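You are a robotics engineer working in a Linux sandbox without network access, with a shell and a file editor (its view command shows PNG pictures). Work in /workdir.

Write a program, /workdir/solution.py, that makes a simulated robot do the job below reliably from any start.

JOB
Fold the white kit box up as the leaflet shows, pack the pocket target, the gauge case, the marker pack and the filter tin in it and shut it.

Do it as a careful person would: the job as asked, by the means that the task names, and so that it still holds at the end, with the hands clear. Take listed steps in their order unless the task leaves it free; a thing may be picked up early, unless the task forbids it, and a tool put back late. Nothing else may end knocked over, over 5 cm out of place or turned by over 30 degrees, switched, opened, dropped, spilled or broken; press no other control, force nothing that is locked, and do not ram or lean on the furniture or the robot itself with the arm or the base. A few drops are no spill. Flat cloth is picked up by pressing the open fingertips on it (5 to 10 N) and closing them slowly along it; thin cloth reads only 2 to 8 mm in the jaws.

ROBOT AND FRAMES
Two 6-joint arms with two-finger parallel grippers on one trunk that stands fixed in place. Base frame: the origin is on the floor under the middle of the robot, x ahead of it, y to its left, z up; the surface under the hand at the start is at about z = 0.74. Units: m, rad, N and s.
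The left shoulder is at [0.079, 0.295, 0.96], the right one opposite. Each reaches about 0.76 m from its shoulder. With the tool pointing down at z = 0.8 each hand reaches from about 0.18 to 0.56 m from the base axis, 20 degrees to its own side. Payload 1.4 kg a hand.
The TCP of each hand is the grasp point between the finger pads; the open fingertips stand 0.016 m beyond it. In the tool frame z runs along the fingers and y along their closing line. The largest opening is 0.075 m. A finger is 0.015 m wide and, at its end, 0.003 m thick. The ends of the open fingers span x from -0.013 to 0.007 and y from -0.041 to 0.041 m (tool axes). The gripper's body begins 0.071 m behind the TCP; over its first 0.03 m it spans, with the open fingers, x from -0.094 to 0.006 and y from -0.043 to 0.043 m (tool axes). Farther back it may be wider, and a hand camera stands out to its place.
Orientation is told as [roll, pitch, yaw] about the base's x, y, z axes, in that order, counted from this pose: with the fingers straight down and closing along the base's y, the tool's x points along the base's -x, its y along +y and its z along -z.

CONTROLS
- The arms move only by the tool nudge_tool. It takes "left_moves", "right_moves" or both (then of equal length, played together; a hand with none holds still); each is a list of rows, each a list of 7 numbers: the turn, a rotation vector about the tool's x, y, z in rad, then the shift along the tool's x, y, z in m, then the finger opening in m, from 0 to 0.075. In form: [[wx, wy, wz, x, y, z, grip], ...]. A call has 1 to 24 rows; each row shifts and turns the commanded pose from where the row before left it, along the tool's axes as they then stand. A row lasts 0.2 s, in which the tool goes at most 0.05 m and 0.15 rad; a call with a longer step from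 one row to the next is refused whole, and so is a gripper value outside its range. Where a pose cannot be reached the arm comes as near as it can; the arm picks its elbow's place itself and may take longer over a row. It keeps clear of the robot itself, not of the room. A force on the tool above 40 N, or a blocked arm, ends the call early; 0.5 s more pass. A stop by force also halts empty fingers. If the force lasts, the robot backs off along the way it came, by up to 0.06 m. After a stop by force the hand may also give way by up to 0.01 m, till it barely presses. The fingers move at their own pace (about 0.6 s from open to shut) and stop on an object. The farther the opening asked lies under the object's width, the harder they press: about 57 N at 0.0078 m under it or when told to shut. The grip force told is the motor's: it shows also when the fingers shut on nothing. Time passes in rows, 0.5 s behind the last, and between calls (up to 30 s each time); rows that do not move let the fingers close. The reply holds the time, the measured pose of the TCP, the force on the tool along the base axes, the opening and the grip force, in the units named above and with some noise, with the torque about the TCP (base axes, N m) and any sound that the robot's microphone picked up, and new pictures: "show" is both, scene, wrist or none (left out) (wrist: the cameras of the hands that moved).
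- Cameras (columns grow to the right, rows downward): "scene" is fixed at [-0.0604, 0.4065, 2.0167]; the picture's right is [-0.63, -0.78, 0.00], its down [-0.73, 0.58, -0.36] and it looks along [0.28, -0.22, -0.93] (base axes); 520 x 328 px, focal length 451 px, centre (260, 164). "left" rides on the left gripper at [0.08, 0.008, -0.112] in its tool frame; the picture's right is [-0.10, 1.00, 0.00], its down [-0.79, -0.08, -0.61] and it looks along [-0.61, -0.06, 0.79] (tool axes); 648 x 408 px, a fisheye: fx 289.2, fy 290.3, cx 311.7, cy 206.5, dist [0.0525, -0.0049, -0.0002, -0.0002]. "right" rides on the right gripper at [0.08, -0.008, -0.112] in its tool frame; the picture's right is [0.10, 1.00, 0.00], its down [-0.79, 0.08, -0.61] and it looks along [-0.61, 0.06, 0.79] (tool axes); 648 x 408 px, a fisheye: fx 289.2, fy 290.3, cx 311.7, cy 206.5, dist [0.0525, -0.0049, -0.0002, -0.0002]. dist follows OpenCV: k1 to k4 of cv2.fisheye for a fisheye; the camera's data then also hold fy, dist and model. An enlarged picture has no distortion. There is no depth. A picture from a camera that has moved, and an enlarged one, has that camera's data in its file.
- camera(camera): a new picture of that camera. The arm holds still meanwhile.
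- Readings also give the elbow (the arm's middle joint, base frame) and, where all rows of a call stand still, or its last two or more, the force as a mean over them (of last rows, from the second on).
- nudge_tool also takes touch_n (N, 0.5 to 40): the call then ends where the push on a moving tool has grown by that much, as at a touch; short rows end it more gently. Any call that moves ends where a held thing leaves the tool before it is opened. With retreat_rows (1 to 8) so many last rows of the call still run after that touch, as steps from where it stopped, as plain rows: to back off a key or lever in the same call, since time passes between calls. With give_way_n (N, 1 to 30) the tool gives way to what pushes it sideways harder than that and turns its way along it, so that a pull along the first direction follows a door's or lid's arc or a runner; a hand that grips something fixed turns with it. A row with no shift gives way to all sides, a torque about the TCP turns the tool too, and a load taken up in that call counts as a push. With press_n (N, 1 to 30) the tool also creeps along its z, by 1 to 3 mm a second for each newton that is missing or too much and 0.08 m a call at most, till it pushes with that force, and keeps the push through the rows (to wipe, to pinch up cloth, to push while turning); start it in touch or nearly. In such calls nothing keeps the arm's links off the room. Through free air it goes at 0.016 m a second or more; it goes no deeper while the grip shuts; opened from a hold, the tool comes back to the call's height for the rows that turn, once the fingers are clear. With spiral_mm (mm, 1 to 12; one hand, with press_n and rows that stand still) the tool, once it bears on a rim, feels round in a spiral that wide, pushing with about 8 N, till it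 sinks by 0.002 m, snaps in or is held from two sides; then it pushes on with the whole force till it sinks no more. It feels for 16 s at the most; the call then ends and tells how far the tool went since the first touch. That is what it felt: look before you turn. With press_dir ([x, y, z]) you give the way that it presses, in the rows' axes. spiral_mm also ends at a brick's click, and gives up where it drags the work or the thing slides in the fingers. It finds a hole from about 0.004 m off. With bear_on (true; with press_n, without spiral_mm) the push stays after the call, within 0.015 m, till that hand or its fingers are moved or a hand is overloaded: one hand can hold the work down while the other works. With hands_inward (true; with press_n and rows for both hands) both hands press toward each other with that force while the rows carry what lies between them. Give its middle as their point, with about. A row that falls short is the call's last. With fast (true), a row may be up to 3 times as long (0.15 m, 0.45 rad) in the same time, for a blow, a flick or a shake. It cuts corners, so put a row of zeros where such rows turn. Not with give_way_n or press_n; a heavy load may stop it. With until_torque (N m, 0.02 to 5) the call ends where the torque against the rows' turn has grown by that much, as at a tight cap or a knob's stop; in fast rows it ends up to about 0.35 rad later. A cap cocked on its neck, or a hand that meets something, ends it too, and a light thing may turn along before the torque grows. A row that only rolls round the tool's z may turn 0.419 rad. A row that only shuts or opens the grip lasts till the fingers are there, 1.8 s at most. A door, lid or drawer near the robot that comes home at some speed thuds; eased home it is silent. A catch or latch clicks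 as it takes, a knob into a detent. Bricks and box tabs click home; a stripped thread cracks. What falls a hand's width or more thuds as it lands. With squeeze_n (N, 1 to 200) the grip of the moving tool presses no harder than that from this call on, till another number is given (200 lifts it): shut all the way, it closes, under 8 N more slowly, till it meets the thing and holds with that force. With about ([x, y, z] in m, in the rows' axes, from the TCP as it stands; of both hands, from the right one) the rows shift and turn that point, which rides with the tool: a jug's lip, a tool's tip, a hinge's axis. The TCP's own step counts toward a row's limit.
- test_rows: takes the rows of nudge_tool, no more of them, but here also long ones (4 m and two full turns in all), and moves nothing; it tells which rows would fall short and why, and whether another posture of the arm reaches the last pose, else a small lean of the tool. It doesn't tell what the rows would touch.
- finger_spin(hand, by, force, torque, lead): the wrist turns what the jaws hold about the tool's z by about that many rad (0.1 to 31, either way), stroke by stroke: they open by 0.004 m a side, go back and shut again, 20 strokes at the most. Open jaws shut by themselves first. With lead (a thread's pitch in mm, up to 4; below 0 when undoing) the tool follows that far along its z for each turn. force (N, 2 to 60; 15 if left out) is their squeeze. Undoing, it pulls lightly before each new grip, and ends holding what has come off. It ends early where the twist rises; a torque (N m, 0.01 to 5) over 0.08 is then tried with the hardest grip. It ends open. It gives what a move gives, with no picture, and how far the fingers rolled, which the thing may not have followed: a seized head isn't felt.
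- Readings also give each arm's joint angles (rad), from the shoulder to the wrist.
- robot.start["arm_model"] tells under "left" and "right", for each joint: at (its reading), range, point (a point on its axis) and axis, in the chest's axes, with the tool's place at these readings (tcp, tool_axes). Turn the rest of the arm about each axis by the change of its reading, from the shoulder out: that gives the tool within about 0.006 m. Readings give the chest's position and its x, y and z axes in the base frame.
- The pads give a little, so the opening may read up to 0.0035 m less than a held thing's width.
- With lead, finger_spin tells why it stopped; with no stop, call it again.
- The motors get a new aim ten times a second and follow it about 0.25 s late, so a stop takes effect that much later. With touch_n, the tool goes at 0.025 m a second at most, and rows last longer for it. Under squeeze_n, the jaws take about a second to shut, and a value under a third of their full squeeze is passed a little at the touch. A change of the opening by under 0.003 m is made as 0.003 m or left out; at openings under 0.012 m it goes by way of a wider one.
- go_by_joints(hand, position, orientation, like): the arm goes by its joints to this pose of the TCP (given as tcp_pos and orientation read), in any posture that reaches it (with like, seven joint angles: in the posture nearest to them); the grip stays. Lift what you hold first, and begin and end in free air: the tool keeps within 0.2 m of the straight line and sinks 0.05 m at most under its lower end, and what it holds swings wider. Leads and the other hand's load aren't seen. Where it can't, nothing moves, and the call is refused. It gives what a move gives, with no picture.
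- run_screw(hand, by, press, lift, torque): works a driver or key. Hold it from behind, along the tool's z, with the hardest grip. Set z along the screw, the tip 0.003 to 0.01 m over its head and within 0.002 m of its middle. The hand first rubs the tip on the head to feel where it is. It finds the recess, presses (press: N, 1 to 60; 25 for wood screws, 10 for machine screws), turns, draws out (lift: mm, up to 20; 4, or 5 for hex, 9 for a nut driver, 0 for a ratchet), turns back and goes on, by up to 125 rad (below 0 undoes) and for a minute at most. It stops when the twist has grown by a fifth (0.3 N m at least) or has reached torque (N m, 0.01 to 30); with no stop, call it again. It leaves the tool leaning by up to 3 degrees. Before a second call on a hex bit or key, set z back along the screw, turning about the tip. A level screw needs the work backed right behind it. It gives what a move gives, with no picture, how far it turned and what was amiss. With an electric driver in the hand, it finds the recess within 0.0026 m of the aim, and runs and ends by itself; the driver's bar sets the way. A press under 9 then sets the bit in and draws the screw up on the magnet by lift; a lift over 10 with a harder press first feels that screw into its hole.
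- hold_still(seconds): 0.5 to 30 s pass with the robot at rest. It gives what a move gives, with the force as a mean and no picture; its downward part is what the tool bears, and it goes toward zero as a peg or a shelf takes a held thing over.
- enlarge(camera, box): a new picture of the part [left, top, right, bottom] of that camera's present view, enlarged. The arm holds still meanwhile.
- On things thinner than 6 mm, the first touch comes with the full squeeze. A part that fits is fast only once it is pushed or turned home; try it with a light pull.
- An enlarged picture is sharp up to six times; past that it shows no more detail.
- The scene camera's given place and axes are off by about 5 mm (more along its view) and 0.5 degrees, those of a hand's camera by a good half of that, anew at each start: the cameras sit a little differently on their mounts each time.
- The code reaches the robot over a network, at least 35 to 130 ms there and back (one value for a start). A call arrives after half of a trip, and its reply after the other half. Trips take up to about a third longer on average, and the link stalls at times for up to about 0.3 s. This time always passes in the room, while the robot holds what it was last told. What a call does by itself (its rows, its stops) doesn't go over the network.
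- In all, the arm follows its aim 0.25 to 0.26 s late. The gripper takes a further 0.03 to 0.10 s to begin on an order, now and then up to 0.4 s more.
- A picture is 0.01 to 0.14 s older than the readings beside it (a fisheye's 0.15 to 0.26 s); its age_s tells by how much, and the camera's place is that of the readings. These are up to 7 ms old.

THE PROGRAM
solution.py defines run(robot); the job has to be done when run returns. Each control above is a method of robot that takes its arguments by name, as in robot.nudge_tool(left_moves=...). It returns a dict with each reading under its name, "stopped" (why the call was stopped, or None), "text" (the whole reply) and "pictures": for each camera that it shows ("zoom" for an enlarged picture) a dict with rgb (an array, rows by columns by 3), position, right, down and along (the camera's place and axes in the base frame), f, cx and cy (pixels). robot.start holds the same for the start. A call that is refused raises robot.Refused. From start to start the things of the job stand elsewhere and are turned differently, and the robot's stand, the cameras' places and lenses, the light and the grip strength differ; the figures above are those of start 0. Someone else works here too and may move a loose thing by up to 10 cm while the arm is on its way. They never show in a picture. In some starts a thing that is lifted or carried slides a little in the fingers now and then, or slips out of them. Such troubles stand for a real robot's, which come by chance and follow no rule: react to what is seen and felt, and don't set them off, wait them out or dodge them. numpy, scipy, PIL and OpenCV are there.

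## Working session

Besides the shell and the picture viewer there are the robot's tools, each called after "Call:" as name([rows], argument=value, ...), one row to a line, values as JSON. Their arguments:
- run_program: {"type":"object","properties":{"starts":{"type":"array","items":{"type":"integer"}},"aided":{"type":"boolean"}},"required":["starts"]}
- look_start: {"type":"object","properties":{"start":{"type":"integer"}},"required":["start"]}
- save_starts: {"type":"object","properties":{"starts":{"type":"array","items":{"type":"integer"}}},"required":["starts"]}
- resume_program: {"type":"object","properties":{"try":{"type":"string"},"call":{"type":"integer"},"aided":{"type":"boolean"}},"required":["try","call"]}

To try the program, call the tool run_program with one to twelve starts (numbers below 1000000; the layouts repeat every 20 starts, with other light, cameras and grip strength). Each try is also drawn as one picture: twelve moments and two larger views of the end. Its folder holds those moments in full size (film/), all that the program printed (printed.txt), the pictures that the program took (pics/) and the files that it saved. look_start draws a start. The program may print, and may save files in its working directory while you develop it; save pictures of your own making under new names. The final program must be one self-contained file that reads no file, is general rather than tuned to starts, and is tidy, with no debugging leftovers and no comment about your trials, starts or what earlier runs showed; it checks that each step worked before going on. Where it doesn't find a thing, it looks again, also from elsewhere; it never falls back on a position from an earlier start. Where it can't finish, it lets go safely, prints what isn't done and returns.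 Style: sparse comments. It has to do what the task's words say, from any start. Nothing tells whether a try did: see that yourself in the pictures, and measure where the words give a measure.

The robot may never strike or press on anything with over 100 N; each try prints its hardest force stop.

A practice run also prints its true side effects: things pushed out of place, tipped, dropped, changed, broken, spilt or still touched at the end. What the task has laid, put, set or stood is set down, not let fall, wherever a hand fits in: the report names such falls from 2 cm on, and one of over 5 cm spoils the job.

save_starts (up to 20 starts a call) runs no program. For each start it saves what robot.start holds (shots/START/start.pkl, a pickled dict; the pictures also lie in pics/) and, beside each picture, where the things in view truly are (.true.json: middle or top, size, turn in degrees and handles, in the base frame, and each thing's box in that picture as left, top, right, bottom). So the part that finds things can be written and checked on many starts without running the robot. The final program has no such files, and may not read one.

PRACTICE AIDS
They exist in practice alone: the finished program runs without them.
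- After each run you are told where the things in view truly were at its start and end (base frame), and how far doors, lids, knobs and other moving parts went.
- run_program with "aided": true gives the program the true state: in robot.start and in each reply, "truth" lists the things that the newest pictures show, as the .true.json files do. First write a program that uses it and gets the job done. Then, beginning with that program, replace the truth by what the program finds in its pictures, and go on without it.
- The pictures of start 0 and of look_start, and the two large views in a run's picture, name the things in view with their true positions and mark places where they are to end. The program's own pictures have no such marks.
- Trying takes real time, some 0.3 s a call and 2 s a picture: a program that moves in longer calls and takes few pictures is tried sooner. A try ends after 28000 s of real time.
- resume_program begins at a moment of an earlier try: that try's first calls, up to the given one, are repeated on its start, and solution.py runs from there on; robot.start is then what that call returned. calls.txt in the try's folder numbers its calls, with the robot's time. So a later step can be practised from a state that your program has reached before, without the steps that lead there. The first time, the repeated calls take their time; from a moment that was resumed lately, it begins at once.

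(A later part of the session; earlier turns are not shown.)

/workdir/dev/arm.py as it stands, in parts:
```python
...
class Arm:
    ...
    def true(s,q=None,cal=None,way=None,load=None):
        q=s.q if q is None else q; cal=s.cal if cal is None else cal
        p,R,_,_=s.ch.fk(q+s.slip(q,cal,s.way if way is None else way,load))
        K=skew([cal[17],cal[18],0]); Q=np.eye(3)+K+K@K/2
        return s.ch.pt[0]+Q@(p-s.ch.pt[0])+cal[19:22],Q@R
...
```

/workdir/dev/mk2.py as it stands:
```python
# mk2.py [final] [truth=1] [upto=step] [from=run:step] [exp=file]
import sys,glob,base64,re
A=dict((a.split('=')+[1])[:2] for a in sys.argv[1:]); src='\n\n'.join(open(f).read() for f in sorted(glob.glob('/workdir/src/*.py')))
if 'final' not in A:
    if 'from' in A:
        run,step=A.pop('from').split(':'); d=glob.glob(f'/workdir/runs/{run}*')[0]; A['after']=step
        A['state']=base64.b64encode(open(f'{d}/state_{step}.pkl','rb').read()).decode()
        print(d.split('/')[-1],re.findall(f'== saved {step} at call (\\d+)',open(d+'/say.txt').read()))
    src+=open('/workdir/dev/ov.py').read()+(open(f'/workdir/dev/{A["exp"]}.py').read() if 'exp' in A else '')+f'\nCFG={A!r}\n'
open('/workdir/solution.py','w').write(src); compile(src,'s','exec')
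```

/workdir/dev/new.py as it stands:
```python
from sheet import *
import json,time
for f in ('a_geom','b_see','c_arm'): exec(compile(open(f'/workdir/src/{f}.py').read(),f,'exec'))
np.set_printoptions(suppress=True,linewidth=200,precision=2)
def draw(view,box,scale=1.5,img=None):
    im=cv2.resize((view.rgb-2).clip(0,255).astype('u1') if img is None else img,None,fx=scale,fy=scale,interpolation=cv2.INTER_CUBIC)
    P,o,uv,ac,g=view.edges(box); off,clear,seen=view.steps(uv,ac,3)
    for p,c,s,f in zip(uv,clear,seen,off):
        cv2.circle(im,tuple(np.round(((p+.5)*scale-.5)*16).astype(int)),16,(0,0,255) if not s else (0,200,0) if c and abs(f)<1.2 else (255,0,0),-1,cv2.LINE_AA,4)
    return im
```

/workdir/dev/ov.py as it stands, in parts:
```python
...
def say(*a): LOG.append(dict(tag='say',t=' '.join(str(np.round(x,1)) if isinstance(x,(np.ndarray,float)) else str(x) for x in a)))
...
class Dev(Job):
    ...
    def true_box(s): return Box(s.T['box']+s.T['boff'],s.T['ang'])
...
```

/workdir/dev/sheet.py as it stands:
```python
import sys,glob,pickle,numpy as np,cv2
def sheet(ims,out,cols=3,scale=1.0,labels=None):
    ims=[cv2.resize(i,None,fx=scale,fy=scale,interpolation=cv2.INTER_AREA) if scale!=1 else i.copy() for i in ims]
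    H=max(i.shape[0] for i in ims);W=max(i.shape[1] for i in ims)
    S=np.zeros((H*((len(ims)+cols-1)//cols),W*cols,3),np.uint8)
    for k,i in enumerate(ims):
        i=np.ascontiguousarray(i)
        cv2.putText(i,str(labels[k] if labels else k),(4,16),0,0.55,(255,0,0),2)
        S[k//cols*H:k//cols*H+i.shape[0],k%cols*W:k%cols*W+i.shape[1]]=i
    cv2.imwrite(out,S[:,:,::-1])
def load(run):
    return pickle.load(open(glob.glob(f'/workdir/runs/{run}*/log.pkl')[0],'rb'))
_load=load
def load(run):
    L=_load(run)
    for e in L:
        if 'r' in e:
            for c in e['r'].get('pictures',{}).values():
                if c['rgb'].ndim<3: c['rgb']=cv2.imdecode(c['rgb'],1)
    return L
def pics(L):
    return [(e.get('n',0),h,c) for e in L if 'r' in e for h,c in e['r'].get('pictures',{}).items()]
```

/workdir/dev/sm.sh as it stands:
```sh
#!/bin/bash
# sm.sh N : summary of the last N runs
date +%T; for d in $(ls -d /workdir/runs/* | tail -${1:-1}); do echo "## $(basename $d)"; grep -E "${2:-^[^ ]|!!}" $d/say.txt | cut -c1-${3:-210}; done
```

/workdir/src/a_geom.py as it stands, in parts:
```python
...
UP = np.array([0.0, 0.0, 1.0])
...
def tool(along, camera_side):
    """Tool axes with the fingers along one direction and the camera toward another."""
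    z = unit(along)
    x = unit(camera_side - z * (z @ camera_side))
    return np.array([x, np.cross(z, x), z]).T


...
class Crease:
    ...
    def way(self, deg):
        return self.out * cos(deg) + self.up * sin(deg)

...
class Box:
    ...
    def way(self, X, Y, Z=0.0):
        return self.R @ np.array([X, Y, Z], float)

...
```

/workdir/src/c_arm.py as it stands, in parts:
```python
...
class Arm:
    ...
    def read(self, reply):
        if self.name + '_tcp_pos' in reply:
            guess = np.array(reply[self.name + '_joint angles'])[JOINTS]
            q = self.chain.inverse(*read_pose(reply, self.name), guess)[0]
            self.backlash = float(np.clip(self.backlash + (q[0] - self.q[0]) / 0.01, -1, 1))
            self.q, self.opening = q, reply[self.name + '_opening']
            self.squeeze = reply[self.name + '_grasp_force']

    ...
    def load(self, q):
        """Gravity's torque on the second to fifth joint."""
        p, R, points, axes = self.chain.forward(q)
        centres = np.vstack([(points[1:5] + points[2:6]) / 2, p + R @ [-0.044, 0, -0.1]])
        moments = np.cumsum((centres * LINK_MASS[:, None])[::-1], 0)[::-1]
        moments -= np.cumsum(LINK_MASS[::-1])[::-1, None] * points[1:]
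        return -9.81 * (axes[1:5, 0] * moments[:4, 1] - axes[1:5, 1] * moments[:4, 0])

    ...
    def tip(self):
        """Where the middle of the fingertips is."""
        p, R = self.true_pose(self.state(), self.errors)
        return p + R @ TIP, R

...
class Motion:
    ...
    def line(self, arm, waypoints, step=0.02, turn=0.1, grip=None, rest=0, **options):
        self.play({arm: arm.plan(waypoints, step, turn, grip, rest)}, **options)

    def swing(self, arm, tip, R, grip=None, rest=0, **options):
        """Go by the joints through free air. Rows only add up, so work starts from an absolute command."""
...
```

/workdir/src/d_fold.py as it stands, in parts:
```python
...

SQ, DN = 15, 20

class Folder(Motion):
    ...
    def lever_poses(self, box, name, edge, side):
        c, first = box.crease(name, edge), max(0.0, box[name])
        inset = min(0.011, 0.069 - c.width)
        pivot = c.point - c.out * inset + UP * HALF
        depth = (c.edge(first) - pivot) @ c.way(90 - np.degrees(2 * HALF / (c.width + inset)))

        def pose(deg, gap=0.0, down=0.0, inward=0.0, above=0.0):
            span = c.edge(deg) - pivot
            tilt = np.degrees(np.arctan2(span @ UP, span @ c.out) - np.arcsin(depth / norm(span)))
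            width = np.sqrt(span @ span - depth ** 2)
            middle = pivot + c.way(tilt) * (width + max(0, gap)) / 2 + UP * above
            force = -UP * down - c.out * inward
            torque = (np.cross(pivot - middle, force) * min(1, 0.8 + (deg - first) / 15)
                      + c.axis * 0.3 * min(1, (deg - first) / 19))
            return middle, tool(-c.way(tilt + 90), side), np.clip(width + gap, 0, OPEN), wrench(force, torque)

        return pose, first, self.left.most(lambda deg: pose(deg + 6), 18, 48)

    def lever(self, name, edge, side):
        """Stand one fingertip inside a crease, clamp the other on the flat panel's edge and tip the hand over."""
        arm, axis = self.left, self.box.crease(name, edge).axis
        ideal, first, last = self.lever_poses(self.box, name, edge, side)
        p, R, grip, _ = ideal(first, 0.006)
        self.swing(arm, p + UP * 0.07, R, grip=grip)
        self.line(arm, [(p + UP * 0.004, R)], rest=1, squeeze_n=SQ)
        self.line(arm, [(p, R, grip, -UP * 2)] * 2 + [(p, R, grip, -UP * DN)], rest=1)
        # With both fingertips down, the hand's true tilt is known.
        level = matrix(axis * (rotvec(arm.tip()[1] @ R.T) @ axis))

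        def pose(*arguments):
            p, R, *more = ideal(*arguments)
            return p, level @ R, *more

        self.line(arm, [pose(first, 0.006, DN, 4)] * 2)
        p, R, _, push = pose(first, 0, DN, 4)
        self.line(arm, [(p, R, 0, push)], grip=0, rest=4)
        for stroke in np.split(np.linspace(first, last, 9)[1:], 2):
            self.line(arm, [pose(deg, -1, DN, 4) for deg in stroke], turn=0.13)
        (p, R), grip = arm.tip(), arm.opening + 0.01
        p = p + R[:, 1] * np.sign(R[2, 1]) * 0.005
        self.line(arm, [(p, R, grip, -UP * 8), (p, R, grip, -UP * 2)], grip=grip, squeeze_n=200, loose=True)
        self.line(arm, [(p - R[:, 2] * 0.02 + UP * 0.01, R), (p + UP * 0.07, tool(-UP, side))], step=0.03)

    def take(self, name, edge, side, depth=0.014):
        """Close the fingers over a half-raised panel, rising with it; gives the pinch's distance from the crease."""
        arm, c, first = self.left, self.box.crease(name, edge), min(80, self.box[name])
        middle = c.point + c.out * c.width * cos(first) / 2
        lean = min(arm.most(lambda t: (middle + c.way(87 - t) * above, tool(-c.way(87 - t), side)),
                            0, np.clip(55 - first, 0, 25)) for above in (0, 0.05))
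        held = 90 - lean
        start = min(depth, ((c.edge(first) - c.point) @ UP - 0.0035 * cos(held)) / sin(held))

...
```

Call:
resume_program(try="090_start13", call=22, aided=true)

```text
start 13: the program ran to its end; ended at 107 s after 30 calls; force stops 0; side effects: none; picture: runs/093_start13/film.png
truly, at the start (base frame, m): white kit box middle [0.402, 0.173, 0.741], turned 176.0 degrees; pocket target middle [0.343, -0.234, 0.752], turned -90.0 degrees; white kit box inside top [0.402, 0.171, 0.743], turned 176.0 degrees; gauge case middle [0.343, -0.31, 0.754], turned -90.0 degrees; marker pack middle [0.447, -0.234, 0.753], turned -90.0 degrees; filter tin middle [0.447, -0.31, 0.753], turned -90.0 degrees; kit goods tray middle [0.395, -0.272, 0.746], turned -90.0 degrees; white kit box lid flap middle [0.377, -0.144, 0.741], turned to 0.0 degrees (shut 90.0, open 0.0); white kit box right back ear middle [0.278, 0.072, 0.741], turned to 0.0 degrees (shut 90.0, open 0.0); white kit box right lid wing middle [0.28, -0.038, 0.741], turned to 0.0 degrees (shut 90.0, open 0.0); white kit box right side middle [0.287, 0.182, 0.741], turned to 0.0 degrees (shut 90.0, open 0.0); white kit box back wall middle [0.393, 0.062, 0.741], turned to -0.0 degrees (shut 90.0, open 0.0); white kit box lid middle [0.385, -0.043, 0.741], turned to 0.0 degrees (shut 90.0, open 0.0); white kit box left lid wing middle [0.49, -0.054, 0.741], turned to 0.0 degrees (shut 90.0, open 0.0); white kit box right front ear middle [0.296, 0.294, 0.741], turned to -0.0 degrees (shut 90.0, open 0.0); white kit box left back ear middle [0.509, 0.054, 0.741], turned to 0.0 degrees (shut 90.0, open 0.0)
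truly, at the end (base frame, m): white kit box middle [0.403, 0.168, 0.742], turned 175.0 degrees; pocket target middle [0.343, -0.234, 0.752], turned -90.0 degrees; white kit box inside top [0.403, 0.166, 0.743], turned 175.0 degrees; gauge case middle [0.343, -0.31, 0.754], turned -90.0 degrees; marker pack middle [0.447, -0.234, 0.753], turned -90.0 degrees; filter tin middle [0.447, -0.31, 0.753], turned -90.0 degrees; white kit box inner wall middle [0.416, 0.332, 0.745], turned to 1.6 degrees (shut 90.0, open 0.0); white kit box wall top middle [0.414, 0.306, 0.742], turned to 6.2 degrees (shut 90.0, open 0.0); white kit box front wall middle [0.412, 0.278, 0.742], turned to -0.2 degrees (shut 90.0, open 0.0); white kit box right front ear middle [0.298, 0.289, 0.749], turned to 0.0 degrees (shut 90.0, open 0.0); white kit box left front ear middle [0.527, 0.271, 0.744], turned to 0.0 degrees (shut 90.0, open 0.0); white kit box right side middle [0.289, 0.177, 0.749], turned to 17.4 degrees (shut 90.0, open 0.0); white kit box left side middle [0.518, 0.159, 0.744], turned to 4.9 degrees (shut 90.0, open 0.0); kit goods tray middle [0.395, -0.272, 0.746], turned -90.0 degrees; white kit box lid flap middle [0.377, -0.148, 0.742], turned to 0.0 degrees (shut 90.0, open 0.0); white kit box back wall middle [0.394, 0.058, 0.742], turned to 0.0 degrees (shut 90.0, open 0.0)
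truly, parts that move: white kit box lid flap turns from 90 (shut) to 0 (open) degrees: 0 at the start, 0 to 0 on the way, 0 at the end; white kit box right back ear turns from 90 (shut) to 0 (open) degrees: 0 at the start, 0 to 0 on the way, 0 at the end; white kit box right lid wing turns from 90 (shut) to 0 (open) degrees: 0 at the start, 0 to 0 on the way, 0 at the end; white kit box right side turns from 90 (shut) to 0 (open) degrees: 0 at the start, 0 to 23.8 on the way, 17.4 at the end; white kit box back wall turns from 90 (shut) to 0 (open) degrees: -0 at the start, -0 to 0.1 on the way, 0 at the end; white kit box lid turns from 90 (shut) to 0 (open) degrees: 0 at the start, 0 to 0 on the way, 0 at the end; white kit box left lid wing turns from 90 (shut) to 0 (open) degrees: 0 at the start, 0 to 0 on the way, 0 at the end; white kit box right front ear turns from 90 (shut) to 0 (open) degrees: -0 at the start, -0 to -0 on the way, 0 at the end
```

```bash
cd /workdir/dev; ./sm.sh 1 "." 150 | grep -v swing
```

```text
05:43:41
## 093_start13
LEVER sideL 15 20 from 0.0
  25 lev.lever L[-112 -8 4] e[1 2 -1] F[-0 -0 -0] w[0 -0 -0] o65.0/0   
  26 lev.lever L[-111 -7 -0] e[2 3 -2] F[-0 -1 -22] w[0 -0 -0] o64.5/0   
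  27 lev.lever L[-110 -8 0] e[2 2 -1] F[2 -1 -22] w[-0 -1 0] o64.7/0   
  28 lev.lever L[-110 -7 0] e[-1 3 -1] F[2 -0 -18] w[0 1 -0] o55.1/15   
  29 lev.lever L[-102 -8 7] e[6 2 -4] F[1 -1 -17] w[0 -1 -0] o43.2/0 sideL=5  
  30 lev.lever L[-89 -8 7] e[13 2 -12] F[1 -1 -11] w[0 -3 -0] o17.9/0   
  31 lev.lever L[-96 -7 12] e[-3 1 2] F[-2 -0 -5] w[-0 1 0] o28.1/0   
  32 lev.lever L[-92 -8 78] e[2 0 -2] F[0 0 1] w[-0 -0 0] o28.3/0   
  ->  4.9
LEVER sideR 15 20 from -0.0
  35 lev.lever L[112 -55 5] e[-0 -0 -1] F[0 0 1] w[-0 0 0] o64.2/0   
  36 lev.lever L[114 -55 1] e[2 0 -0] F[-0 -0 -20] w[0 -0 0] o64.0/0   
  37 lev.lever L[113 -55 1] e[1 0 -0] F[-2 0 -19] w[0 -0 -0] o64.2/0   
  38 lev.lever L[111 -54 1] e[1 1 -0] F[-2 0 -20] w[0 -1 -0] o58.0/16 BOX[400 173 176]  
  39 lev.lever L[107 -53 11] e[-1 2 -0] F[-1 0 -19] w[-0 0 -0] o55.6/11 sideR=24  
  40 lev.lever L[100 -53 16] e[-2 2 -4] F[-2 -0 -18] w[0 1 -0] o46.0/0 BOX[403 172 175]  
  41 lev.lever L[107 -53 23] e[3 0 4] F[-0 0 -2] w[0 -1 -0] o55.9/0 sideR=17  
  42 lev.lever L[104 -54 89] e[0 -0 0] F[0 0 0] w[0 -0 -0] o55.9/0   
  ->  17.4
LEVER roll 15 20 from -0.0
  45 lev.lever L[16 -161 4] e[1 -0 -2] F[-0 0 -0] w[0 -0 0] o65.0/0   
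  46 lev.lever L[16 -162 1] e[1 -1 -1] F[-0 0 -20] w[-0 -0 0] o64.7/0   
  47 lev.lever L[16 -159 1] e[1 1 -1] F[0 2 -20] w[-0 -0 -0] o64.7/0   
  48 lev.lever L[16 -156 1] e[1 1 -0] F[0 2 -19] w[0 0 0] o57.5/9   
  49 lev.lever L[16 -153 11] e[1 3 -1] F[-1 1 -17] w[0 -0 0] o56.2/11 inner=12 top=12  
  50 lev.lever L[15 -147 17] e[0 3 -3] F[-1 2 -17] w[0 0 0] o47.8/14 BOX[403 169 175] inner=18 top=24  
  51 lev.lever L[16 -154 23] e[1 -3 3] F[0 1 -3] w[-1 0 0] o57.5/0 inner=2 top=6  
  52 lev.lever L[16 -151 90] e[0 1 -0] F[0 -0 1] w[-0 0 0] o57.7/0   
  ->  7.8
END ok flap=0 bearR=0 wingR=0 sideR=17 back=0 lid=0 wingL=0 fearR=0 bearL=0 front=-0 top=6 inner=2 sideL=5 fearL=0
```

```bash
cat > /workdir/dev/l1.py <<'E'
def lev(s,name,edge,side,S1,S2,DN,P,margin,n=4):
    s.box=s.true_box(); say('LEVER',name,S1,S2,DN,P,margin,'from',s.box[name])
    arm,(pose,first,last)=s.left,s.lever_poses(s.box,name,edge,side)
    p,R,grip,_=pose(first,0.006)
    s.swing(arm,p+UP*0.07,R,grip=grip)
    s.line(arm,[(p+UP*0.004,R)],rest=1,squeeze_n=S1)
    s.line(arm,[(p,R,grip,-UP*2)]*2+[(p,R,grip,-UP*DN)])
    p,R,_,push=pose(first,0,DN,P); push[3:]*=.6
    s.line(arm,[(p,R,0,push)],grip=0,rest=4)
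    off=arm.opening-pose(first)[2]-margin
    def held(d):
        p,R,g,F=pose(d,0,DN,P); return p,R,g+off,F
    g=held(first)[2]
    for st in np.array_split(np.linspace(first,last,9)[1:],n): s.line(arm,[held(d) for d in st],turn=.13,squeeze_n=S2,grip=g); g=None
    (p,R),grip=arm.tip(),arm.opening+0.01
    p=p+R[:,1]*np.sign(R[2,1])*0.005
    s.line(arm,[(p,R,grip,-UP*8),(p,R,grip,-UP*2)],grip=grip,squeeze_n=200,loose=True)
    s.line(arm,[(p-R[:,2]*0.02+UP*0.01,R),(p+UP*0.07,tool(-UP,side))],step=0.03)
    say('  -> ',s.true_box()[name],last)
def main(s):
    b=s.true_box()
    lev(s,'sideL',(-139,-10),b.way(0,-1),10,22,25,5,.005)
    lev(s,'sideR',(139,-55),b.way(0,-1),10,22,25,5,.005)
    lev(s,'roll',(15,-187.1),b.way(1,0),10,22,25,5,.005)
E
cd /workdir/dev; python3 mk2.py truth=1 from=090_start13:survey exp=l1
```

```text
090_start13 ['22']
```

Call:
resume_program(try="090_start13", call=22, aided=true)

```text
start 13: the program ran to its end; ended at 110 s after 33 calls; force stops 0; side effects: none; picture: runs/094_start13/film.png
truly, at the start (base frame, m): white kit box middle [0.402, 0.173, 0.741], turned 176.0 degrees; pocket target middle [0.343, -0.234, 0.752], turned -90.0 degrees; white kit box inside top [0.402, 0.171, 0.743], turned 176.0 degrees; gauge case middle [0.343, -0.31, 0.754], turned -90.0 degrees; marker pack middle [0.447, -0.234, 0.753], turned -90.0 degrees; filter tin middle [0.447, -0.31, 0.753], turned -90.0 degrees; kit goods tray middle [0.395, -0.272, 0.746], turned -90.0 degrees; white kit box lid flap middle [0.377, -0.144, 0.741], turned to 0.0 degrees (shut 90.0, open 0.0); white kit box right back ear middle [0.278, 0.072, 0.741], turned to 0.0 degrees (shut 90.0, open 0.0); white kit box right lid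 wing middle [0.28, -0.038, 0.741], turned to 0.0 degrees (shut 90.0, open 0.0); white kit box right side middle [0.287, 0.182, 0.741], turned to 0.0 degrees (shut 90.0, open 0.0); white kit box back wall middle [0.393, 0.062, 0.741], turned to -0.0 degrees (shut 90.0, open 0.0); white kit box lid middle [0.385, -0.043, 0.741], turned to 0.0 degrees (shut 90.0, open 0.0); white kit box left lid wing middle [0.49, -0.054, 0.741], turned to 0.0 degrees (shut 90.0, open 0.0); white kit box right front ear middle [0.296, 0.294, 0.741], turned to -0.0 degrees (shut 90.0, open 0.0); white kit box left back ear middle [0.509, 0.054, 0.741], turned to 0.0 degrees (shut 90.0, open 0.0)
truly, at the end (base frame, m): white kit box middle [0.402, 0.166, 0.742], turned 175.0 degrees; pocket target middle [0.343, -0.234, 0.752], turned -90.0 degrees; white kit box inside top [0.402, 0.164, 0.743], turned 175.0 degrees; gauge case middle [0.343, -0.31, 0.754], turned -90.0 degrees; marker pack middle [0.447, -0.234, 0.753], turned -90.0 degrees; filter tin middle [0.447, -0.31, 0.753], turned -90.0 degrees; white kit box front wall middle [0.411, 0.276, 0.742], turned to -0.2 degrees (shut 90.0, open 0.0); white kit box wall top middle [0.413, 0.303, 0.742], turned to -0.5 degrees (shut 90.0, open 0.0); white kit box inner wall middle [0.415, 0.33, 0.746], turned to 12.2 degrees (shut 90.0, open 0.0); white kit box right front ear middle [0.297, 0.287, 0.747], turned to 0.6 degrees (shut 90.0, open 0.0); white kit box right side middle [0.287, 0.175, 0.747], turned to 12.3 degrees (shut 90.0, open 0.0); white kit box left front ear middle [0.526, 0.268, 0.742], turned to 0.8 degrees (shut 90.0, open 0.0); white kit box left side middle [0.517, 0.156, 0.742], turned to 0.6 degrees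 (shut 90.0, open 0.0); kit goods tray middle [0.395, -0.272, 0.746], turned -90.0 degrees; white kit box back wall middle [0.393, 0.055, 0.742], turned to 0.0 degrees (shut 90.0, open 0.0); white kit box lid flap middle [0.376, -0.151, 0.742], turned to 0.0 degrees (shut 90.0, open 0.0)
truly, parts that move: white kit box lid flap turns from 90 (shut) to 0 (open) degrees: 0 at the start, 0 to 0 on the way, 0 at the end; white kit box right back ear turns from 90 (shut) to 0 (open) degrees: 0 at the start, 0 to 0.1 on the way, 0 at the end; white kit box right lid wing turns from 90 (shut) to 0 (open) degrees: 0 at the start, 0 to 0 on the way, 0 at the end; white kit box right side turns from 90 (shut) to 0 (open) degrees: 0 at the start, 0 to 34.8 on the way, 12.3 at the end; white kit box back wall turns from 90 (shut) to 0 (open) degrees: -0 at the start, -0 to 0.1 on the way, 0 at the end; white kit box lid turns from 90 (shut) to 0 (open) degrees: 0 at the start, 0 to 0 on the way, 0 at the end; white kit box left lid wing turns from 90 (shut) to 0 (open) degrees: 0 at the start, 0 to 0 on the way, 0 at the end; white kit box right front ear turns from 90 (shut) to 0 (open) degrees: -0 at the start, -0 to 0.7 on the way, 0.6 at the end
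Not done: stopped in row 2 (left hand): the held thing left the tool; the commanded pose is now the measured one
```

```bash
cd /workdir/dev; ./sm.sh 1 "." 150 | grep -v swing | grep -v "/0   $"
```

```text
05:45:59
## 094_start13
LEVER sideL 10 22 25 5 0.0 from 0.0
  27 lev L[-108 -7 -0] e[2 3 -2] F[3 -1 -23] w[0 -0 0] o56.9/12   
  28 lev L[-106 -8 4] e[3 2 -3] F[1 -0 -21] w[0 -1 -0] o55.4/13 sideL=12  
  29 lev L[-104 -9 8] e[4 1 -3] F[1 -0 -16] w[0 -1 -0] o50.7/0 sideL=0  
  ->  0.6 48.0
LEVER sideR 10 22 25 5 0.0 from -0.0
  38 lev L[112 -55 1] e[2 1 -0] F[-4 -0 -26] w[0 -1 -0] o57.2/6 BOX[400 173 176]  
  39 lev L[110 -54 6] e[1 1 -1] F[-2 0 -25] w[0 -0 -0] o55.6/22 sideR=12  
  40 lev L[107 -54 10] e[-1 1 -1] F[-2 0 -24] w[0 0 -0] o54.9/16 sideR=23  
  41 lev L[104 -53 14] e[-2 2 -2] F[-2 -0 -23] w[0 0 -0] o52.8/11 sideR=35  
  42 lev L[100 -53 16] e[-3 2 -4] F[-2 -0 -21] w[0 1 -0] o47.3/0 BOX[402 172 175] sideR=12  
  ->  12.3 48.0
LEVER roll 10 22 25 5 0.0 from 0.0
  49 lev L[16 -155 1] e[1 2 -1] F[0 3 -24] w[0 0 -0] o58.5/13   
  50 lev L[16 -156 6] e[1 1 -1] F[-0 1 -21] w[-0 0 0] o55.9/13 inner=6 top=6  
  51 lev L[17 -154 10] e[2 2 -2] F[-1 2 -20] w[0 -0 0] o55.4/9 inner=12 top=12  
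  52 lev L[16 -150 14] e[1 3 -2] F[-1 2 -22] w[-0 -0 0] o54.1/9 inner=22 top=15  
  53 lev L[18 -158 26] e[0 -0 -0] F[0 0 0] w[0 0 0] o50.2/0 BOX[402 166 175] inner=12 top=-1  !! stopped in row 2 (left hand): the held thing left the
END FAILED 53 Fault('stopped in row 2 (left hand): the held thing left the tool; the commanded pose is now the measured one') ['main', 'lev', 'line', 
FAULT 53  stopped in row 2 (left hand): the held thing left the tool; the commanded pose is now the measured one ['main', 'lev', 'line', 'play']
```

```bash
cd /workdir/dev; python3 - <<'E'
s=open('l1.py').read()
s=s.replace("    off=arm.opening","    zoom(s)\n    off=arm.opening").replace("g=None\n","g=None; zoom(s)\n")
s=s[:s.index('def main')]+'''Z=[]
def zoom(s):
    if len(Z)>=8: return
    r=s.robot.enlarge(camera='left',box=[220,200,420,300]); Z.append(r['pictures']['zoom']['rgb']); cv2.imwrite(f'z{len(Z)}.png',Z[-1][:,:,::-1])
def main(s):
    b=s.true_box()
    lev(s,'sideL',(-139,-10),b.way(0,-1),10,22,25,5,.005,8)
'''
s=s.replace("grip=g); g=None","grip=g,loose=True); g=None").replace("len(Z)>=8","len(Z)>=4")
open('l1.py','w').write(s)
E
python3 mk2.py truth=1 from=090_start13:survey exp=l1
```

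```text
090_start13 ['22']
```

Call:
resume_program(try="090_start13", call=22, aided=true)

```text
start 13: the program ran to its end; ended at 79 s after 19 calls; force stops 0; side effects: none; picture: runs/095_start13/film.png
truly, at the start (base frame, m): white kit box middle [0.402, 0.173, 0.741], turned 176.0 degrees; pocket target middle [0.343, -0.234, 0.752], turned -90.0 degrees; white kit box inside top [0.402, 0.171, 0.743], turned 176.0 degrees; gauge case middle [0.343, -0.31, 0.754], turned -90.0 degrees; marker pack middle [0.447, -0.234, 0.753], turned -90.0 degrees; filter tin middle [0.447, -0.31, 0.753], turned -90.0 degrees; kit goods tray middle [0.395, -0.272, 0.746], turned -90.0 degrees; white kit box lid flap middle [0.377, -0.144, 0.741], turned to 0.0 degrees (shut 90.0, open 0.0); white kit box right back ear middle [0.278, 0.072, 0.741], turned to 0.0 degrees (shut 90.0, open 0.0); white kit box right lid wing middle [0.28, -0.038, 0.741], turned to 0.0 degrees (shut 90.0, open 0.0); white kit box right side middle [0.287, 0.182, 0.741], turned to 0.0 degrees (shut 90.0, open 0.0); white kit box back wall middle [0.393, 0.062, 0.741], turned to -0.0 degrees (shut 90.0, open 0.0); white kit box lid middle [0.385, -0.043, 0.741], turned to 0.0 degrees (shut 90.0, open 0.0); white kit box left lid wing middle [0.49, -0.054, 0.741], turned to 0.0 degrees (shut 90.0, open 0.0); white kit box right front ear middle [0.296, 0.294, 0.741], turned to -0.0 degrees (shut 90.0, open 0.0); white kit box left back ear middle [0.509, 0.054, 0.741], turned to 0.0 degrees (shut 90.0, open 0.0)
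truly, at the end (base frame, m): white kit box middle [0.4, 0.172, 0.741], turned 176.0 degrees; pocket target middle [0.343, -0.234, 0.752], turned -90.0 degrees; white kit box inside top [0.4, 0.171, 0.743], turned 176.0 degrees; gauge case middle [0.343, -0.31, 0.754], turned -90.0 degrees; marker pack middle [0.447, -0.234, 0.753], turned -90.0 degrees; filter tin middle [0.447, -0.31, 0.753], turned -90.0 degrees; white kit box left side middle [0.516, 0.164, 0.743], turned to 4.6 degrees (shut 90.0, open 0.0); white kit box left front ear middle [0.524, 0.276, 0.743], turned to 0.0 degrees (shut 90.0, open 0.0); white kit box left back ear middle [0.507, 0.054, 0.743], turned to 0.0 degrees (shut 90.0, open 0.0); white kit box front wall middle [0.409, 0.283, 0.742], turned to 0.0 degrees (shut 90.0, open 0.0); white kit box back wall middle [0.392, 0.062, 0.742], turned to 0.1 degrees (shut 90.0, open 0.0); white kit box wall top middle [0.411, 0.31, 0.742], turned to -0.0 degrees (shut 90.0, open 0.0); white kit box inner wall middle [0.413, 0.337, 0.742], turned to -0.0 degrees (shut 90.0, open 0.0); kit goods tray middle [0.395, -0.272, 0.746], turned -90.0 degrees; kit box leaflet middle [0.674, -0.004, 0.873], turned -100.0 degrees; white kit box right side middle [0.285, 0.181, 0.741], turned to -0.0 degrees (shut 90.0, open 0.0)
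truly, parts that move: white kit box lid flap turns from 90 (shut) to 0 (open) degrees: 0 at the start, 0 to 0 on the way, 0 at the end; white kit box right back ear turns from 90 (shut) to 0 (open) degrees: 0 at the start, 0 to 0 on the way, 0 at the end; white kit box right lid wing turns from 90 (shut) to 0 (open) degrees: 0 at the start, 0 to 0 on the way, 0 at the end; white kit box right side turns from 90 (shut) to 0 (open) degrees: 0 at the start, 0 to 0 on the way, -0 at the end; white kit box back wall turns from 90 (shut) to 0 (open) degrees: -0 at the start, -0 to 0.1 on the way, 0.1 at the end; white kit box lid turns from 90 (shut) to 0 (open) degrees: 0 at the start, 0 to 0 on the way, 0 at the end; white kit box left lid wing turns from 90 (shut) to 0 (open) degrees: 0 at the start, 0 to 0 on the way, 0 at the end; white kit box right front ear turns from 90 (shut) to 0 (open) degrees: -0 at the start, -0 to -0 on the way, -0 at the end
```

```bash
cd /workdir/dev; ./sm.sh 1 "." 150 | grep -v swing | grep -v "/0   $"; cd ../runs/095*; python3 -c "
import cv2,numpy as np
z=[cv2.imread(f'z{i}.png') for i in (1,2,3,4)]; print(z[0].shape)
cv2.imwrite('/workdir/pics/a.png',np.vstack([np.hstack(z[:2]),np.hstack(z[2:])]))"
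```

```text
05:47:21
## 095_start13
LEVER sideL 10 22 25 5 0.0 from 0.0
  27 lev L[-107 -8 -1] e[2 2 -3] F[3 -1 -24] w[0 -1 -0] o56.7/8   
  29 lev L[-107 -8 1] e[3 2 -3] F[2 -0 -22] w[0 -0 0] o56.4/20 sideL=6  
  31 lev L[-106 -8 4] e[3 2 -3] F[2 -0 -20] w[0 -0 -0] o53.6/9 sideL=11  
  33 lev L[-105 -8 6] e[3 2 -3] F[1 -0 -18] w[0 -1 -0] o53.3/8 sideL=17  
  35 lev L[-104 -9 8] e[4 1 -3] F[2 -0 -15] w[0 -1 -0] o53.0/6 sideL=22  
  36 lev L[-104 -8 11] e[3 2 -3] F[1 -0 -15] w[0 -0 -0] o49.1/0 sideL=5  
  38 lev L[-102 -8 14] e[2 2 -3] F[2 -0 -11] w[1 -1 -0] o49.1/0 BOX[400 172 176]  
  ->  4.6 48.0
END ok flap=0 bearR=0 wingR=0 sideR=-0 back=0 lid=0 wingL=0 fearR=-0 bearL=0 front=0 top=-0 inner=-0 sideL=5 fearL=0
(648, 648, 3)
```

View /workdir/pics/a.png

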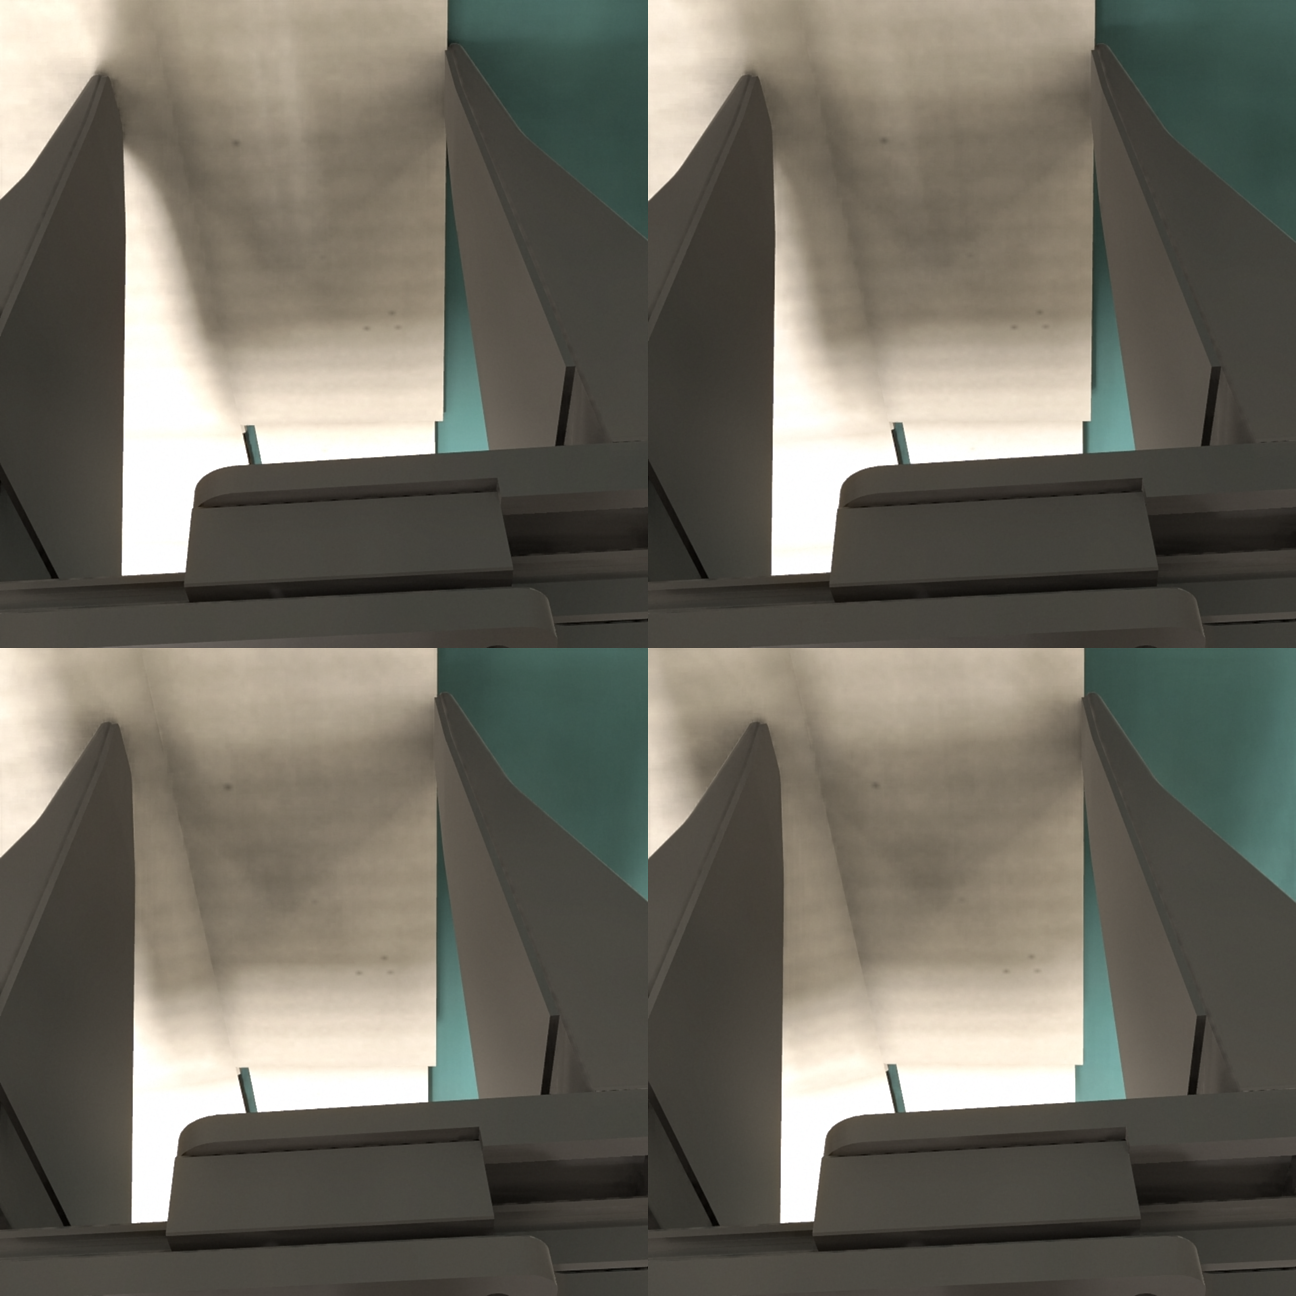

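```bash
cd /workdir/src; python3 - <<'E'
s=open('d_fold.py').read()
a=s.index("    def lever(self"); b=s.index("    def take(self")
s=s[:a]+'''    def lever(self, name, edge, side):
        """Stand one fingertip inside a crease, clamp the other on the flat panel's edge and tip the hand over."""
        arm, (pose, first, last) = self.left, self.lever_poses(self.box, name, edge, side)
        self.swing(arm, *pose(first, above=0.07)[:2], grip=pose(first, 0.006)[2])
        self.line(arm, [pose(first, 0.006, above=0.004)], rest=1, squeeze_n=SQ)
        self.line(arm, [pose(first, 0.006, 2)] * 2 + [pose(first, 0.006, DN), pose(first, 0.006, DN, PP)], rest=1)
        p, R, _, push = pose(first, 0, DN, PP)
        self.line(arm, [(p, R, 0, push)], grip=0, rest=4)
        self.line(arm, [pose(deg, -1, DN, PP) for deg in np.linspace(first, last, 7)[1:]], turn=0.14, loose=True)
        (p, R), grip = arm.tip(), arm.opening + 0.01
        p = p + R[:, 1] * np.sign(R[2, 1]) * 0.005
        self.line(arm, [(p, R, grip, -UP * 8), (p, R, grip, -UP * 2)], grip=grip, squeeze_n=200, loose=True)
        self.line(arm, [(p - R[:, 2] * 0.02 + UP * 0.01, R), (p + UP * 0.07, tool(-UP, side))], step=0.03)

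'''+s[b:]
s=s.replace("SQ, DN = 15, 20","SQ, DN, PP = 19, 26, 6").replace("inset = min(0.011, 0.069 - c.width)","inset = min(0.02, 0.068 - c.width)")
open('d_fold.py','w').write(s)
E
cat > ../dev/l1.py <<'E'
def lev(s,name,edge,side):
    s.box=s.true_box(); say('LEVER',name,SQ,DN,'from',s.box[name]); s.lever(name,edge,side); say('  -> ',s.true_box()[name])
def main(s):
    b=s.true_box()
    lev(s,'sideL',(-139,-10),b.way(0,-1))
    lev(s,'sideR',(139,-55),b.way(0,-1))
    lev(s,'roll',(15,-187.1),b.way(1,0))
E
cd ../dev; python3 mk2.py truth=1 from=090_start13:survey exp=l1
```

```text
090_start13 ['22']
```

Call:
resume_program(try="090_start13", call=22, aided=true)

```text
start 13: the program ran to its end; ended at 103 s after 24 calls; force stops 0; side effects: none; picture: runs/096_start13/film.png
truly, at the start (base frame, m): white kit box middle [0.402, 0.173, 0.741], turned 176.0 degrees; pocket target middle [0.343, -0.234, 0.752], turned -90.0 degrees; white kit box inside top [0.402, 0.171, 0.743], turned 176.0 degrees; gauge case middle [0.343, -0.31, 0.754], turned -90.0 degrees; marker pack middle [0.447, -0.234, 0.753], turned -90.0 degrees; filter tin middle [0.447, -0.31, 0.753], turned -90.0 degrees; kit goods tray middle [0.395, -0.272, 0.746], turned -90.0 degrees; white kit box lid flap middle [0.377, -0.144, 0.741], turned to 0.0 degrees (shut 90.0, open 0.0); white kit box right back ear middle [0.278, 0.072, 0.741], turned to 0.0 degrees (shut 90.0, open 0.0); white kit box right lid wing middle [0.28, -0.038, 0.741], turned to 0.0 degrees (shut 90.0, open 0.0); white kit box right side middle [0.287, 0.182, 0.741], turned to 0.0 degrees (shut 90.0, open 0.0); white kit box back wall middle [0.393, 0.062, 0.741], turned to -0.0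 degrees (shut 90.0, open 0.0); white kit box lid middle [0.385, -0.043, 0.741], turned to 0.0 degrees (shut 90.0, open 0.0); white kit box left lid wing middle [0.49, -0.054, 0.741], turned to 0.0 degrees (shut 90.0, open 0.0); white kit box right front ear middle [0.296, 0.294, 0.741], turned to -0.0 degrees (shut 90.0, open 0.0); white kit box left back ear middle [0.509, 0.054, 0.741], turned to 0.0 degrees (shut 90.0, open 0.0)
truly, at the end (base frame, m): white kit box middle [0.402, 0.172, 0.742], turned 175.0 degrees; pocket target middle [0.343, -0.234, 0.752], turned -90.0 degrees; white kit box inside top [0.402, 0.171, 0.743], turned 175.0 degrees; gauge case middle [0.343, -0.31, 0.754], turned -90.0 degrees; marker pack middle [0.447, -0.234, 0.753], turned -90.0 degrees; filter tin middle [0.447, -0.31, 0.753], turned -90.0 degrees; white kit box inner wall middle [0.415, 0.336, 0.748], turned to 12.9 degrees (shut 90.0, open 0.0); white kit box wall top middle [0.413, 0.31, 0.742], turned to 1.8 degrees (shut 90.0, open 0.0); white kit box front wall middle [0.411, 0.283, 0.742], turned to -0.0 degrees (shut 90.0, open 0.0); white kit box right front ear middle [0.297, 0.294, 0.749], turned to 0.1 degrees (shut 90.0, open 0.0); white kit box left front ear middle [0.526, 0.275, 0.747], turned to 0.0 degrees (shut 90.0, open 0.0); white kit box right side middle [0.288, 0.182, 0.749], turned to 18.1 degrees (shut 90.0, open 0.0); white kit box left side middle [0.517, 0.163, 0.747], turned to 13.7 degrees (shut 90.0, open 0.0); kit goods tray middle [0.395, -0.272, 0.746], turned -90.0 degrees; white kit box lid flap middle [0.377, -0.144, 0.742], turned to 0.0 degrees (shut 90.0, open 0.0); white kit box back wall middle [0.393, 0.062, 0.742], turned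 to -0.1 degrees (shut 90.0, open 0.0)
truly, parts that move: white kit box lid flap turns from 90 (shut) to 0 (open) degrees: 0 at the start, 0 to 0 on the way, 0 at the end; white kit box right back ear turns from 90 (shut) to 0 (open) degrees: 0 at the start, 0 to 0 on the way, 0 at the end; white kit box right lid wing turns from 90 (shut) to 0 (open) degrees: 0 at the start, 0 to 0 on the way, 0 at the end; white kit box right side turns from 90 (shut) to 0 (open) degrees: 0 at the start, 0 to 18.1 on the way, 18.1 at the end; white kit box back wall turns from 90 (shut) to 0 (open) degrees: -0 at the start, -0.1 to 0.1 on the way, -0.1 at the end; white kit box lid turns from 90 (shut) to 0 (open) degrees: 0 at the start, 0 to 0 on the way, 0 at the end; white kit box left lid wing turns from 90 (shut) to 0 (open) degrees: 0 at the start, 0 to 0 on the way, 0 at the end; white kit box right front ear turns from 90 (shut) to 0 (open) degrees: -0 at the start, -0 to 0.1 on the way, 0.1 at the end
```

```bash
cd /workdir/dev; ./sm.sh 1 "." 150 | grep -v swing | grep -v "/0   $"
```

```text
05:49:30
## 096_start13
LEVER sideL 19 26 from 0.0
  27 lev.lever L[-103 -7 -0] e[2 3 -2] F[3 -1 -23] w[0 -0 0] o67.3/16   
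  28 lev.lever L[-90 -9 14] e[8 1 -6] F[2 -1 -11] w[1 -1 -0] o44.2/0 sideL=14  
  ->  13.7
LEVER sideR 19 26 from 0.0
  35 lev.lever L[107 -54 1] e[1 1 -1] F[-3 -0 -27] w[-0 -1 -0] o64.2/15   
  36 lev.lever L[94 -53 15] e[-4 2 -5] F[-3 -0 -22] w[1 1 -0] o48.4/0 sideR=18  
  ->  18.1
LEVER roll 19 26 from 0.0
  43 lev.lever L[16 -151 1] e[1 3 -1] F[-0 3 -23] w[0 0 -0] o68.1/15   
  44 lev.lever L[16 -142 17] e[1 4 -3] F[-1 3 -23] w[0 0 0] o58.8/8 inner=37 top=13  
  45 lev.lever L[15 -150 24] e[-1 -4 4] F[0 1 -3] w[-1 0 -1] o68.6/0 inner=13 top=2  
  ->  14.7
END ok flap=0 bearR=0 wingR=0 sideR=18 back=-0 lid=0 wingL=0 fearR=0 bearL=0 front=-0 top=2 inner=13 sideL=14 fearL=0
```

View /workdir/runs/090_start0/film.png

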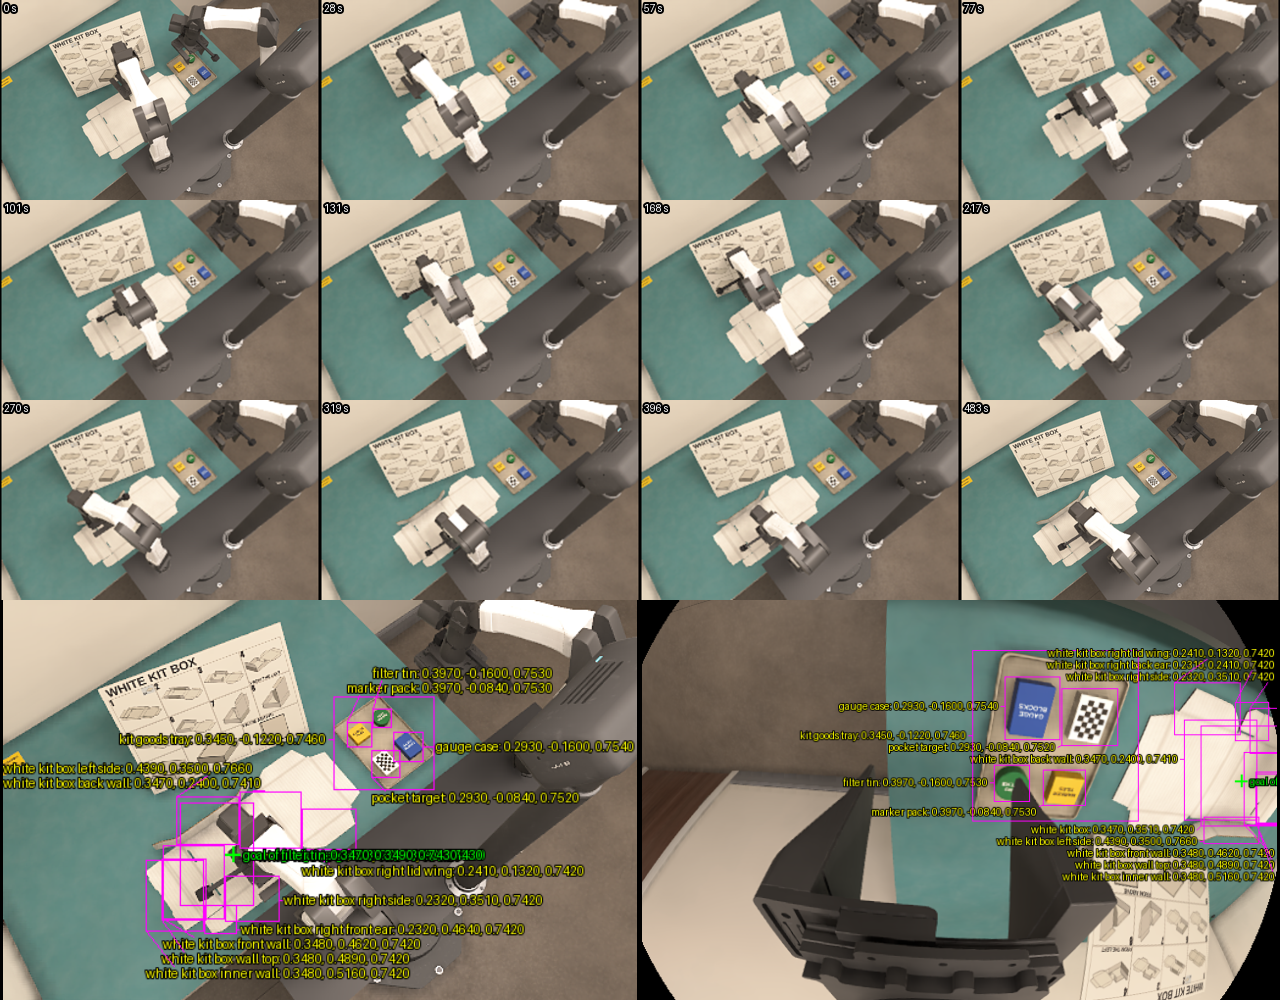

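```bash
cd /workdir/runs; grep -vE "view.swing" 090_start0/say.txt | awk '$1=="look" || $1=="edge" || /!!/ || /FAULT/' | cut -c1-260 | head -24; cd ../dev; cat > /tmp/k2.py <<'E'
from new import *
import pickle,glob
for n in range(20):
    for f in glob.glob(f'/workdir/shots/{n}/pics/*scene*.true.json')+glob.glob(f'/workdir/shots/{n}/*scene*.true.json'):
        T=json.load(open(f)); T=T if isinstance(T,list) else T.get('things',T)
        print(n,[(t['name'][-7:],np.round(t['centre'][:2],3).tolist(),t.get('yaw')) for t in T if 'leaflet' in t['name'] or t['name']=='white kit box'])
E
./py /tmp/k2.py
```

```text
edge 155.0 boff [ 3.3 -0.3  0. ]
look 24 sides.bring_near [348 301 175]  
look 35 sides.side [347 300 175] sideL=5 
look 46 sides.side [343 300 175] sideL=8 
look 57 sides.side [338 300 176]  
look 68 sides.side [318 297 179]  
look 82 sides.side [324 342 -178] sideL=75 
look 93 sides.side [324 342 -178] sideL=90 fearL=-25 bearL=-25 
look 102 sides.place [348 351 180]  
  105 side.lever L[114 -9 1] e[-0 0 0] F[0 0 0] o64.7/0   !! left hand out of reach, approached as far as the arm can: row 3 (row 3: the arm would meet the robot's body; short by 0.01 m and 0.035 rad)
FAULT 105 sides left hand out of reach, approached as far as the arm can: row 3 (row 3: the arm would meet the robot's body; short by 0.01 m and 0.035 rad) ['side', 'lever', 'line', 'play']
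look 111 sides.side [348 351 180]  
  114 side.lever L[115 -10 1] e[-0 0 0] F[0 0 0] o64.7/0   !! left hand out of reach, approached as far as the arm can: row 3 (row 3: the arm would meet the robot's body; short by 0.01 m and 0.035 rad)
FAULT 114 sides left hand out of reach, approached as far as the arm can: row 3 (row 3: the arm would meet the robot's body; short by 0.01 m and 0.035 rad) ['side', 'lever', 'line', 'play']
look 120 sides.side [349 351 180]  
  123 side.lever L[114 -7 1] e[-0 0 0] F[0 0 0] o64.6/0   !! left hand out of reach, approached as far as the arm can: row 3 (row 3: the arm would meet the robot's body; short by 0.01 m and 0.035 rad)
FAULT 123 sides left hand out of reach, approached as far as the arm can: row 3 (row 3: the arm would meet the robot's body; short by 0.01 m and 0.035 rad) ['side', 'lever', 'line', 'play']
look 129 sides.side [349 351 180]  
  132 side.lever L[116 -7 1] e[-0 0 0] F[0 0 0] o64.6/0   !! left hand out of reach, approached as far as the arm can: row 3 (row 3: the arm would meet the robot's body; short by 0.011 m and 0.035 rad)
FAULT 132 sides left hand out of reach, approached as far as the arm can: row 3 (row 3: the arm would meet the robot's body; short by 0.011 m and 0.035 rad) ['side', 'lever', 'line', 'play']
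  134 recover.rise L[120 -8 2] e[-0 0 0] F[0 0 0] o74.5/0   !! left hand out of reach, approached as far as the arm can: row 1 (row 1: the arm would meet the robot's body; short by 0.011 m and 0.0 rad)
  136 recover.rise L[116 -10 13] e[-0 0 0] F[0 0 0] o74.6/0   !! stopped in row 3 (left hand): the arm was blocked (arm near the robot's body); the commanded pose is now the measured one
look 142 sides.side [349 351 180]  
  145 side.lever L[118 -9 1] e[-0 0 0] F[0 0 0] o64.5/0   !! left hand out of reach, approached as far as the arm can: row 3 (row 3: the arm would meet the robot's body; short by 0.01 m and 0.035 rad)
0 [('kit box', [0.345, 0.301], 175.0)]
1 [('kit box', [0.402, 0.318], 177.0)]
2 [('kit box', [0.518, 0.29], -166.0)]
3 [('kit box', [0.465, 0.198], -179.0)]
4 [('kit box', [0.483, 0.223], 173.0)]
5 [('kit box', [0.513, 0.272], 165.0)]
6 [('kit box', [0.522, 0.227], 141.0)]
7 [('kit box', [0.4, 0.323], 157.0)]
8 [('kit box', [0.4, 0.28], -165.0)]
9 [('kit box', [0.413, 0.218], -171.0)]
10 [('kit box', [0.439, 0.117], 170.0)]
11 [('kit box', [0.432, 0.195], 169.0)]
12 [('kit box', [0.35, 0.171], 173.0)]
13 [('kit box', [0.402, 0.173], 176.0)]
14 [('kit box', [0.406, 0.166], 173.0)]
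15 [('kit box', [0.436, 0.157], 168.0)]
16 [('kit box', [0.455, 0.169], 169.0)]
17 [('kit box', [0.394, 0.13], -162.0)]
18 [('kit box', [0.349, 0.226], 177.0)]
19 [('kit box', [0.409, 0.13], 169.0)]
```

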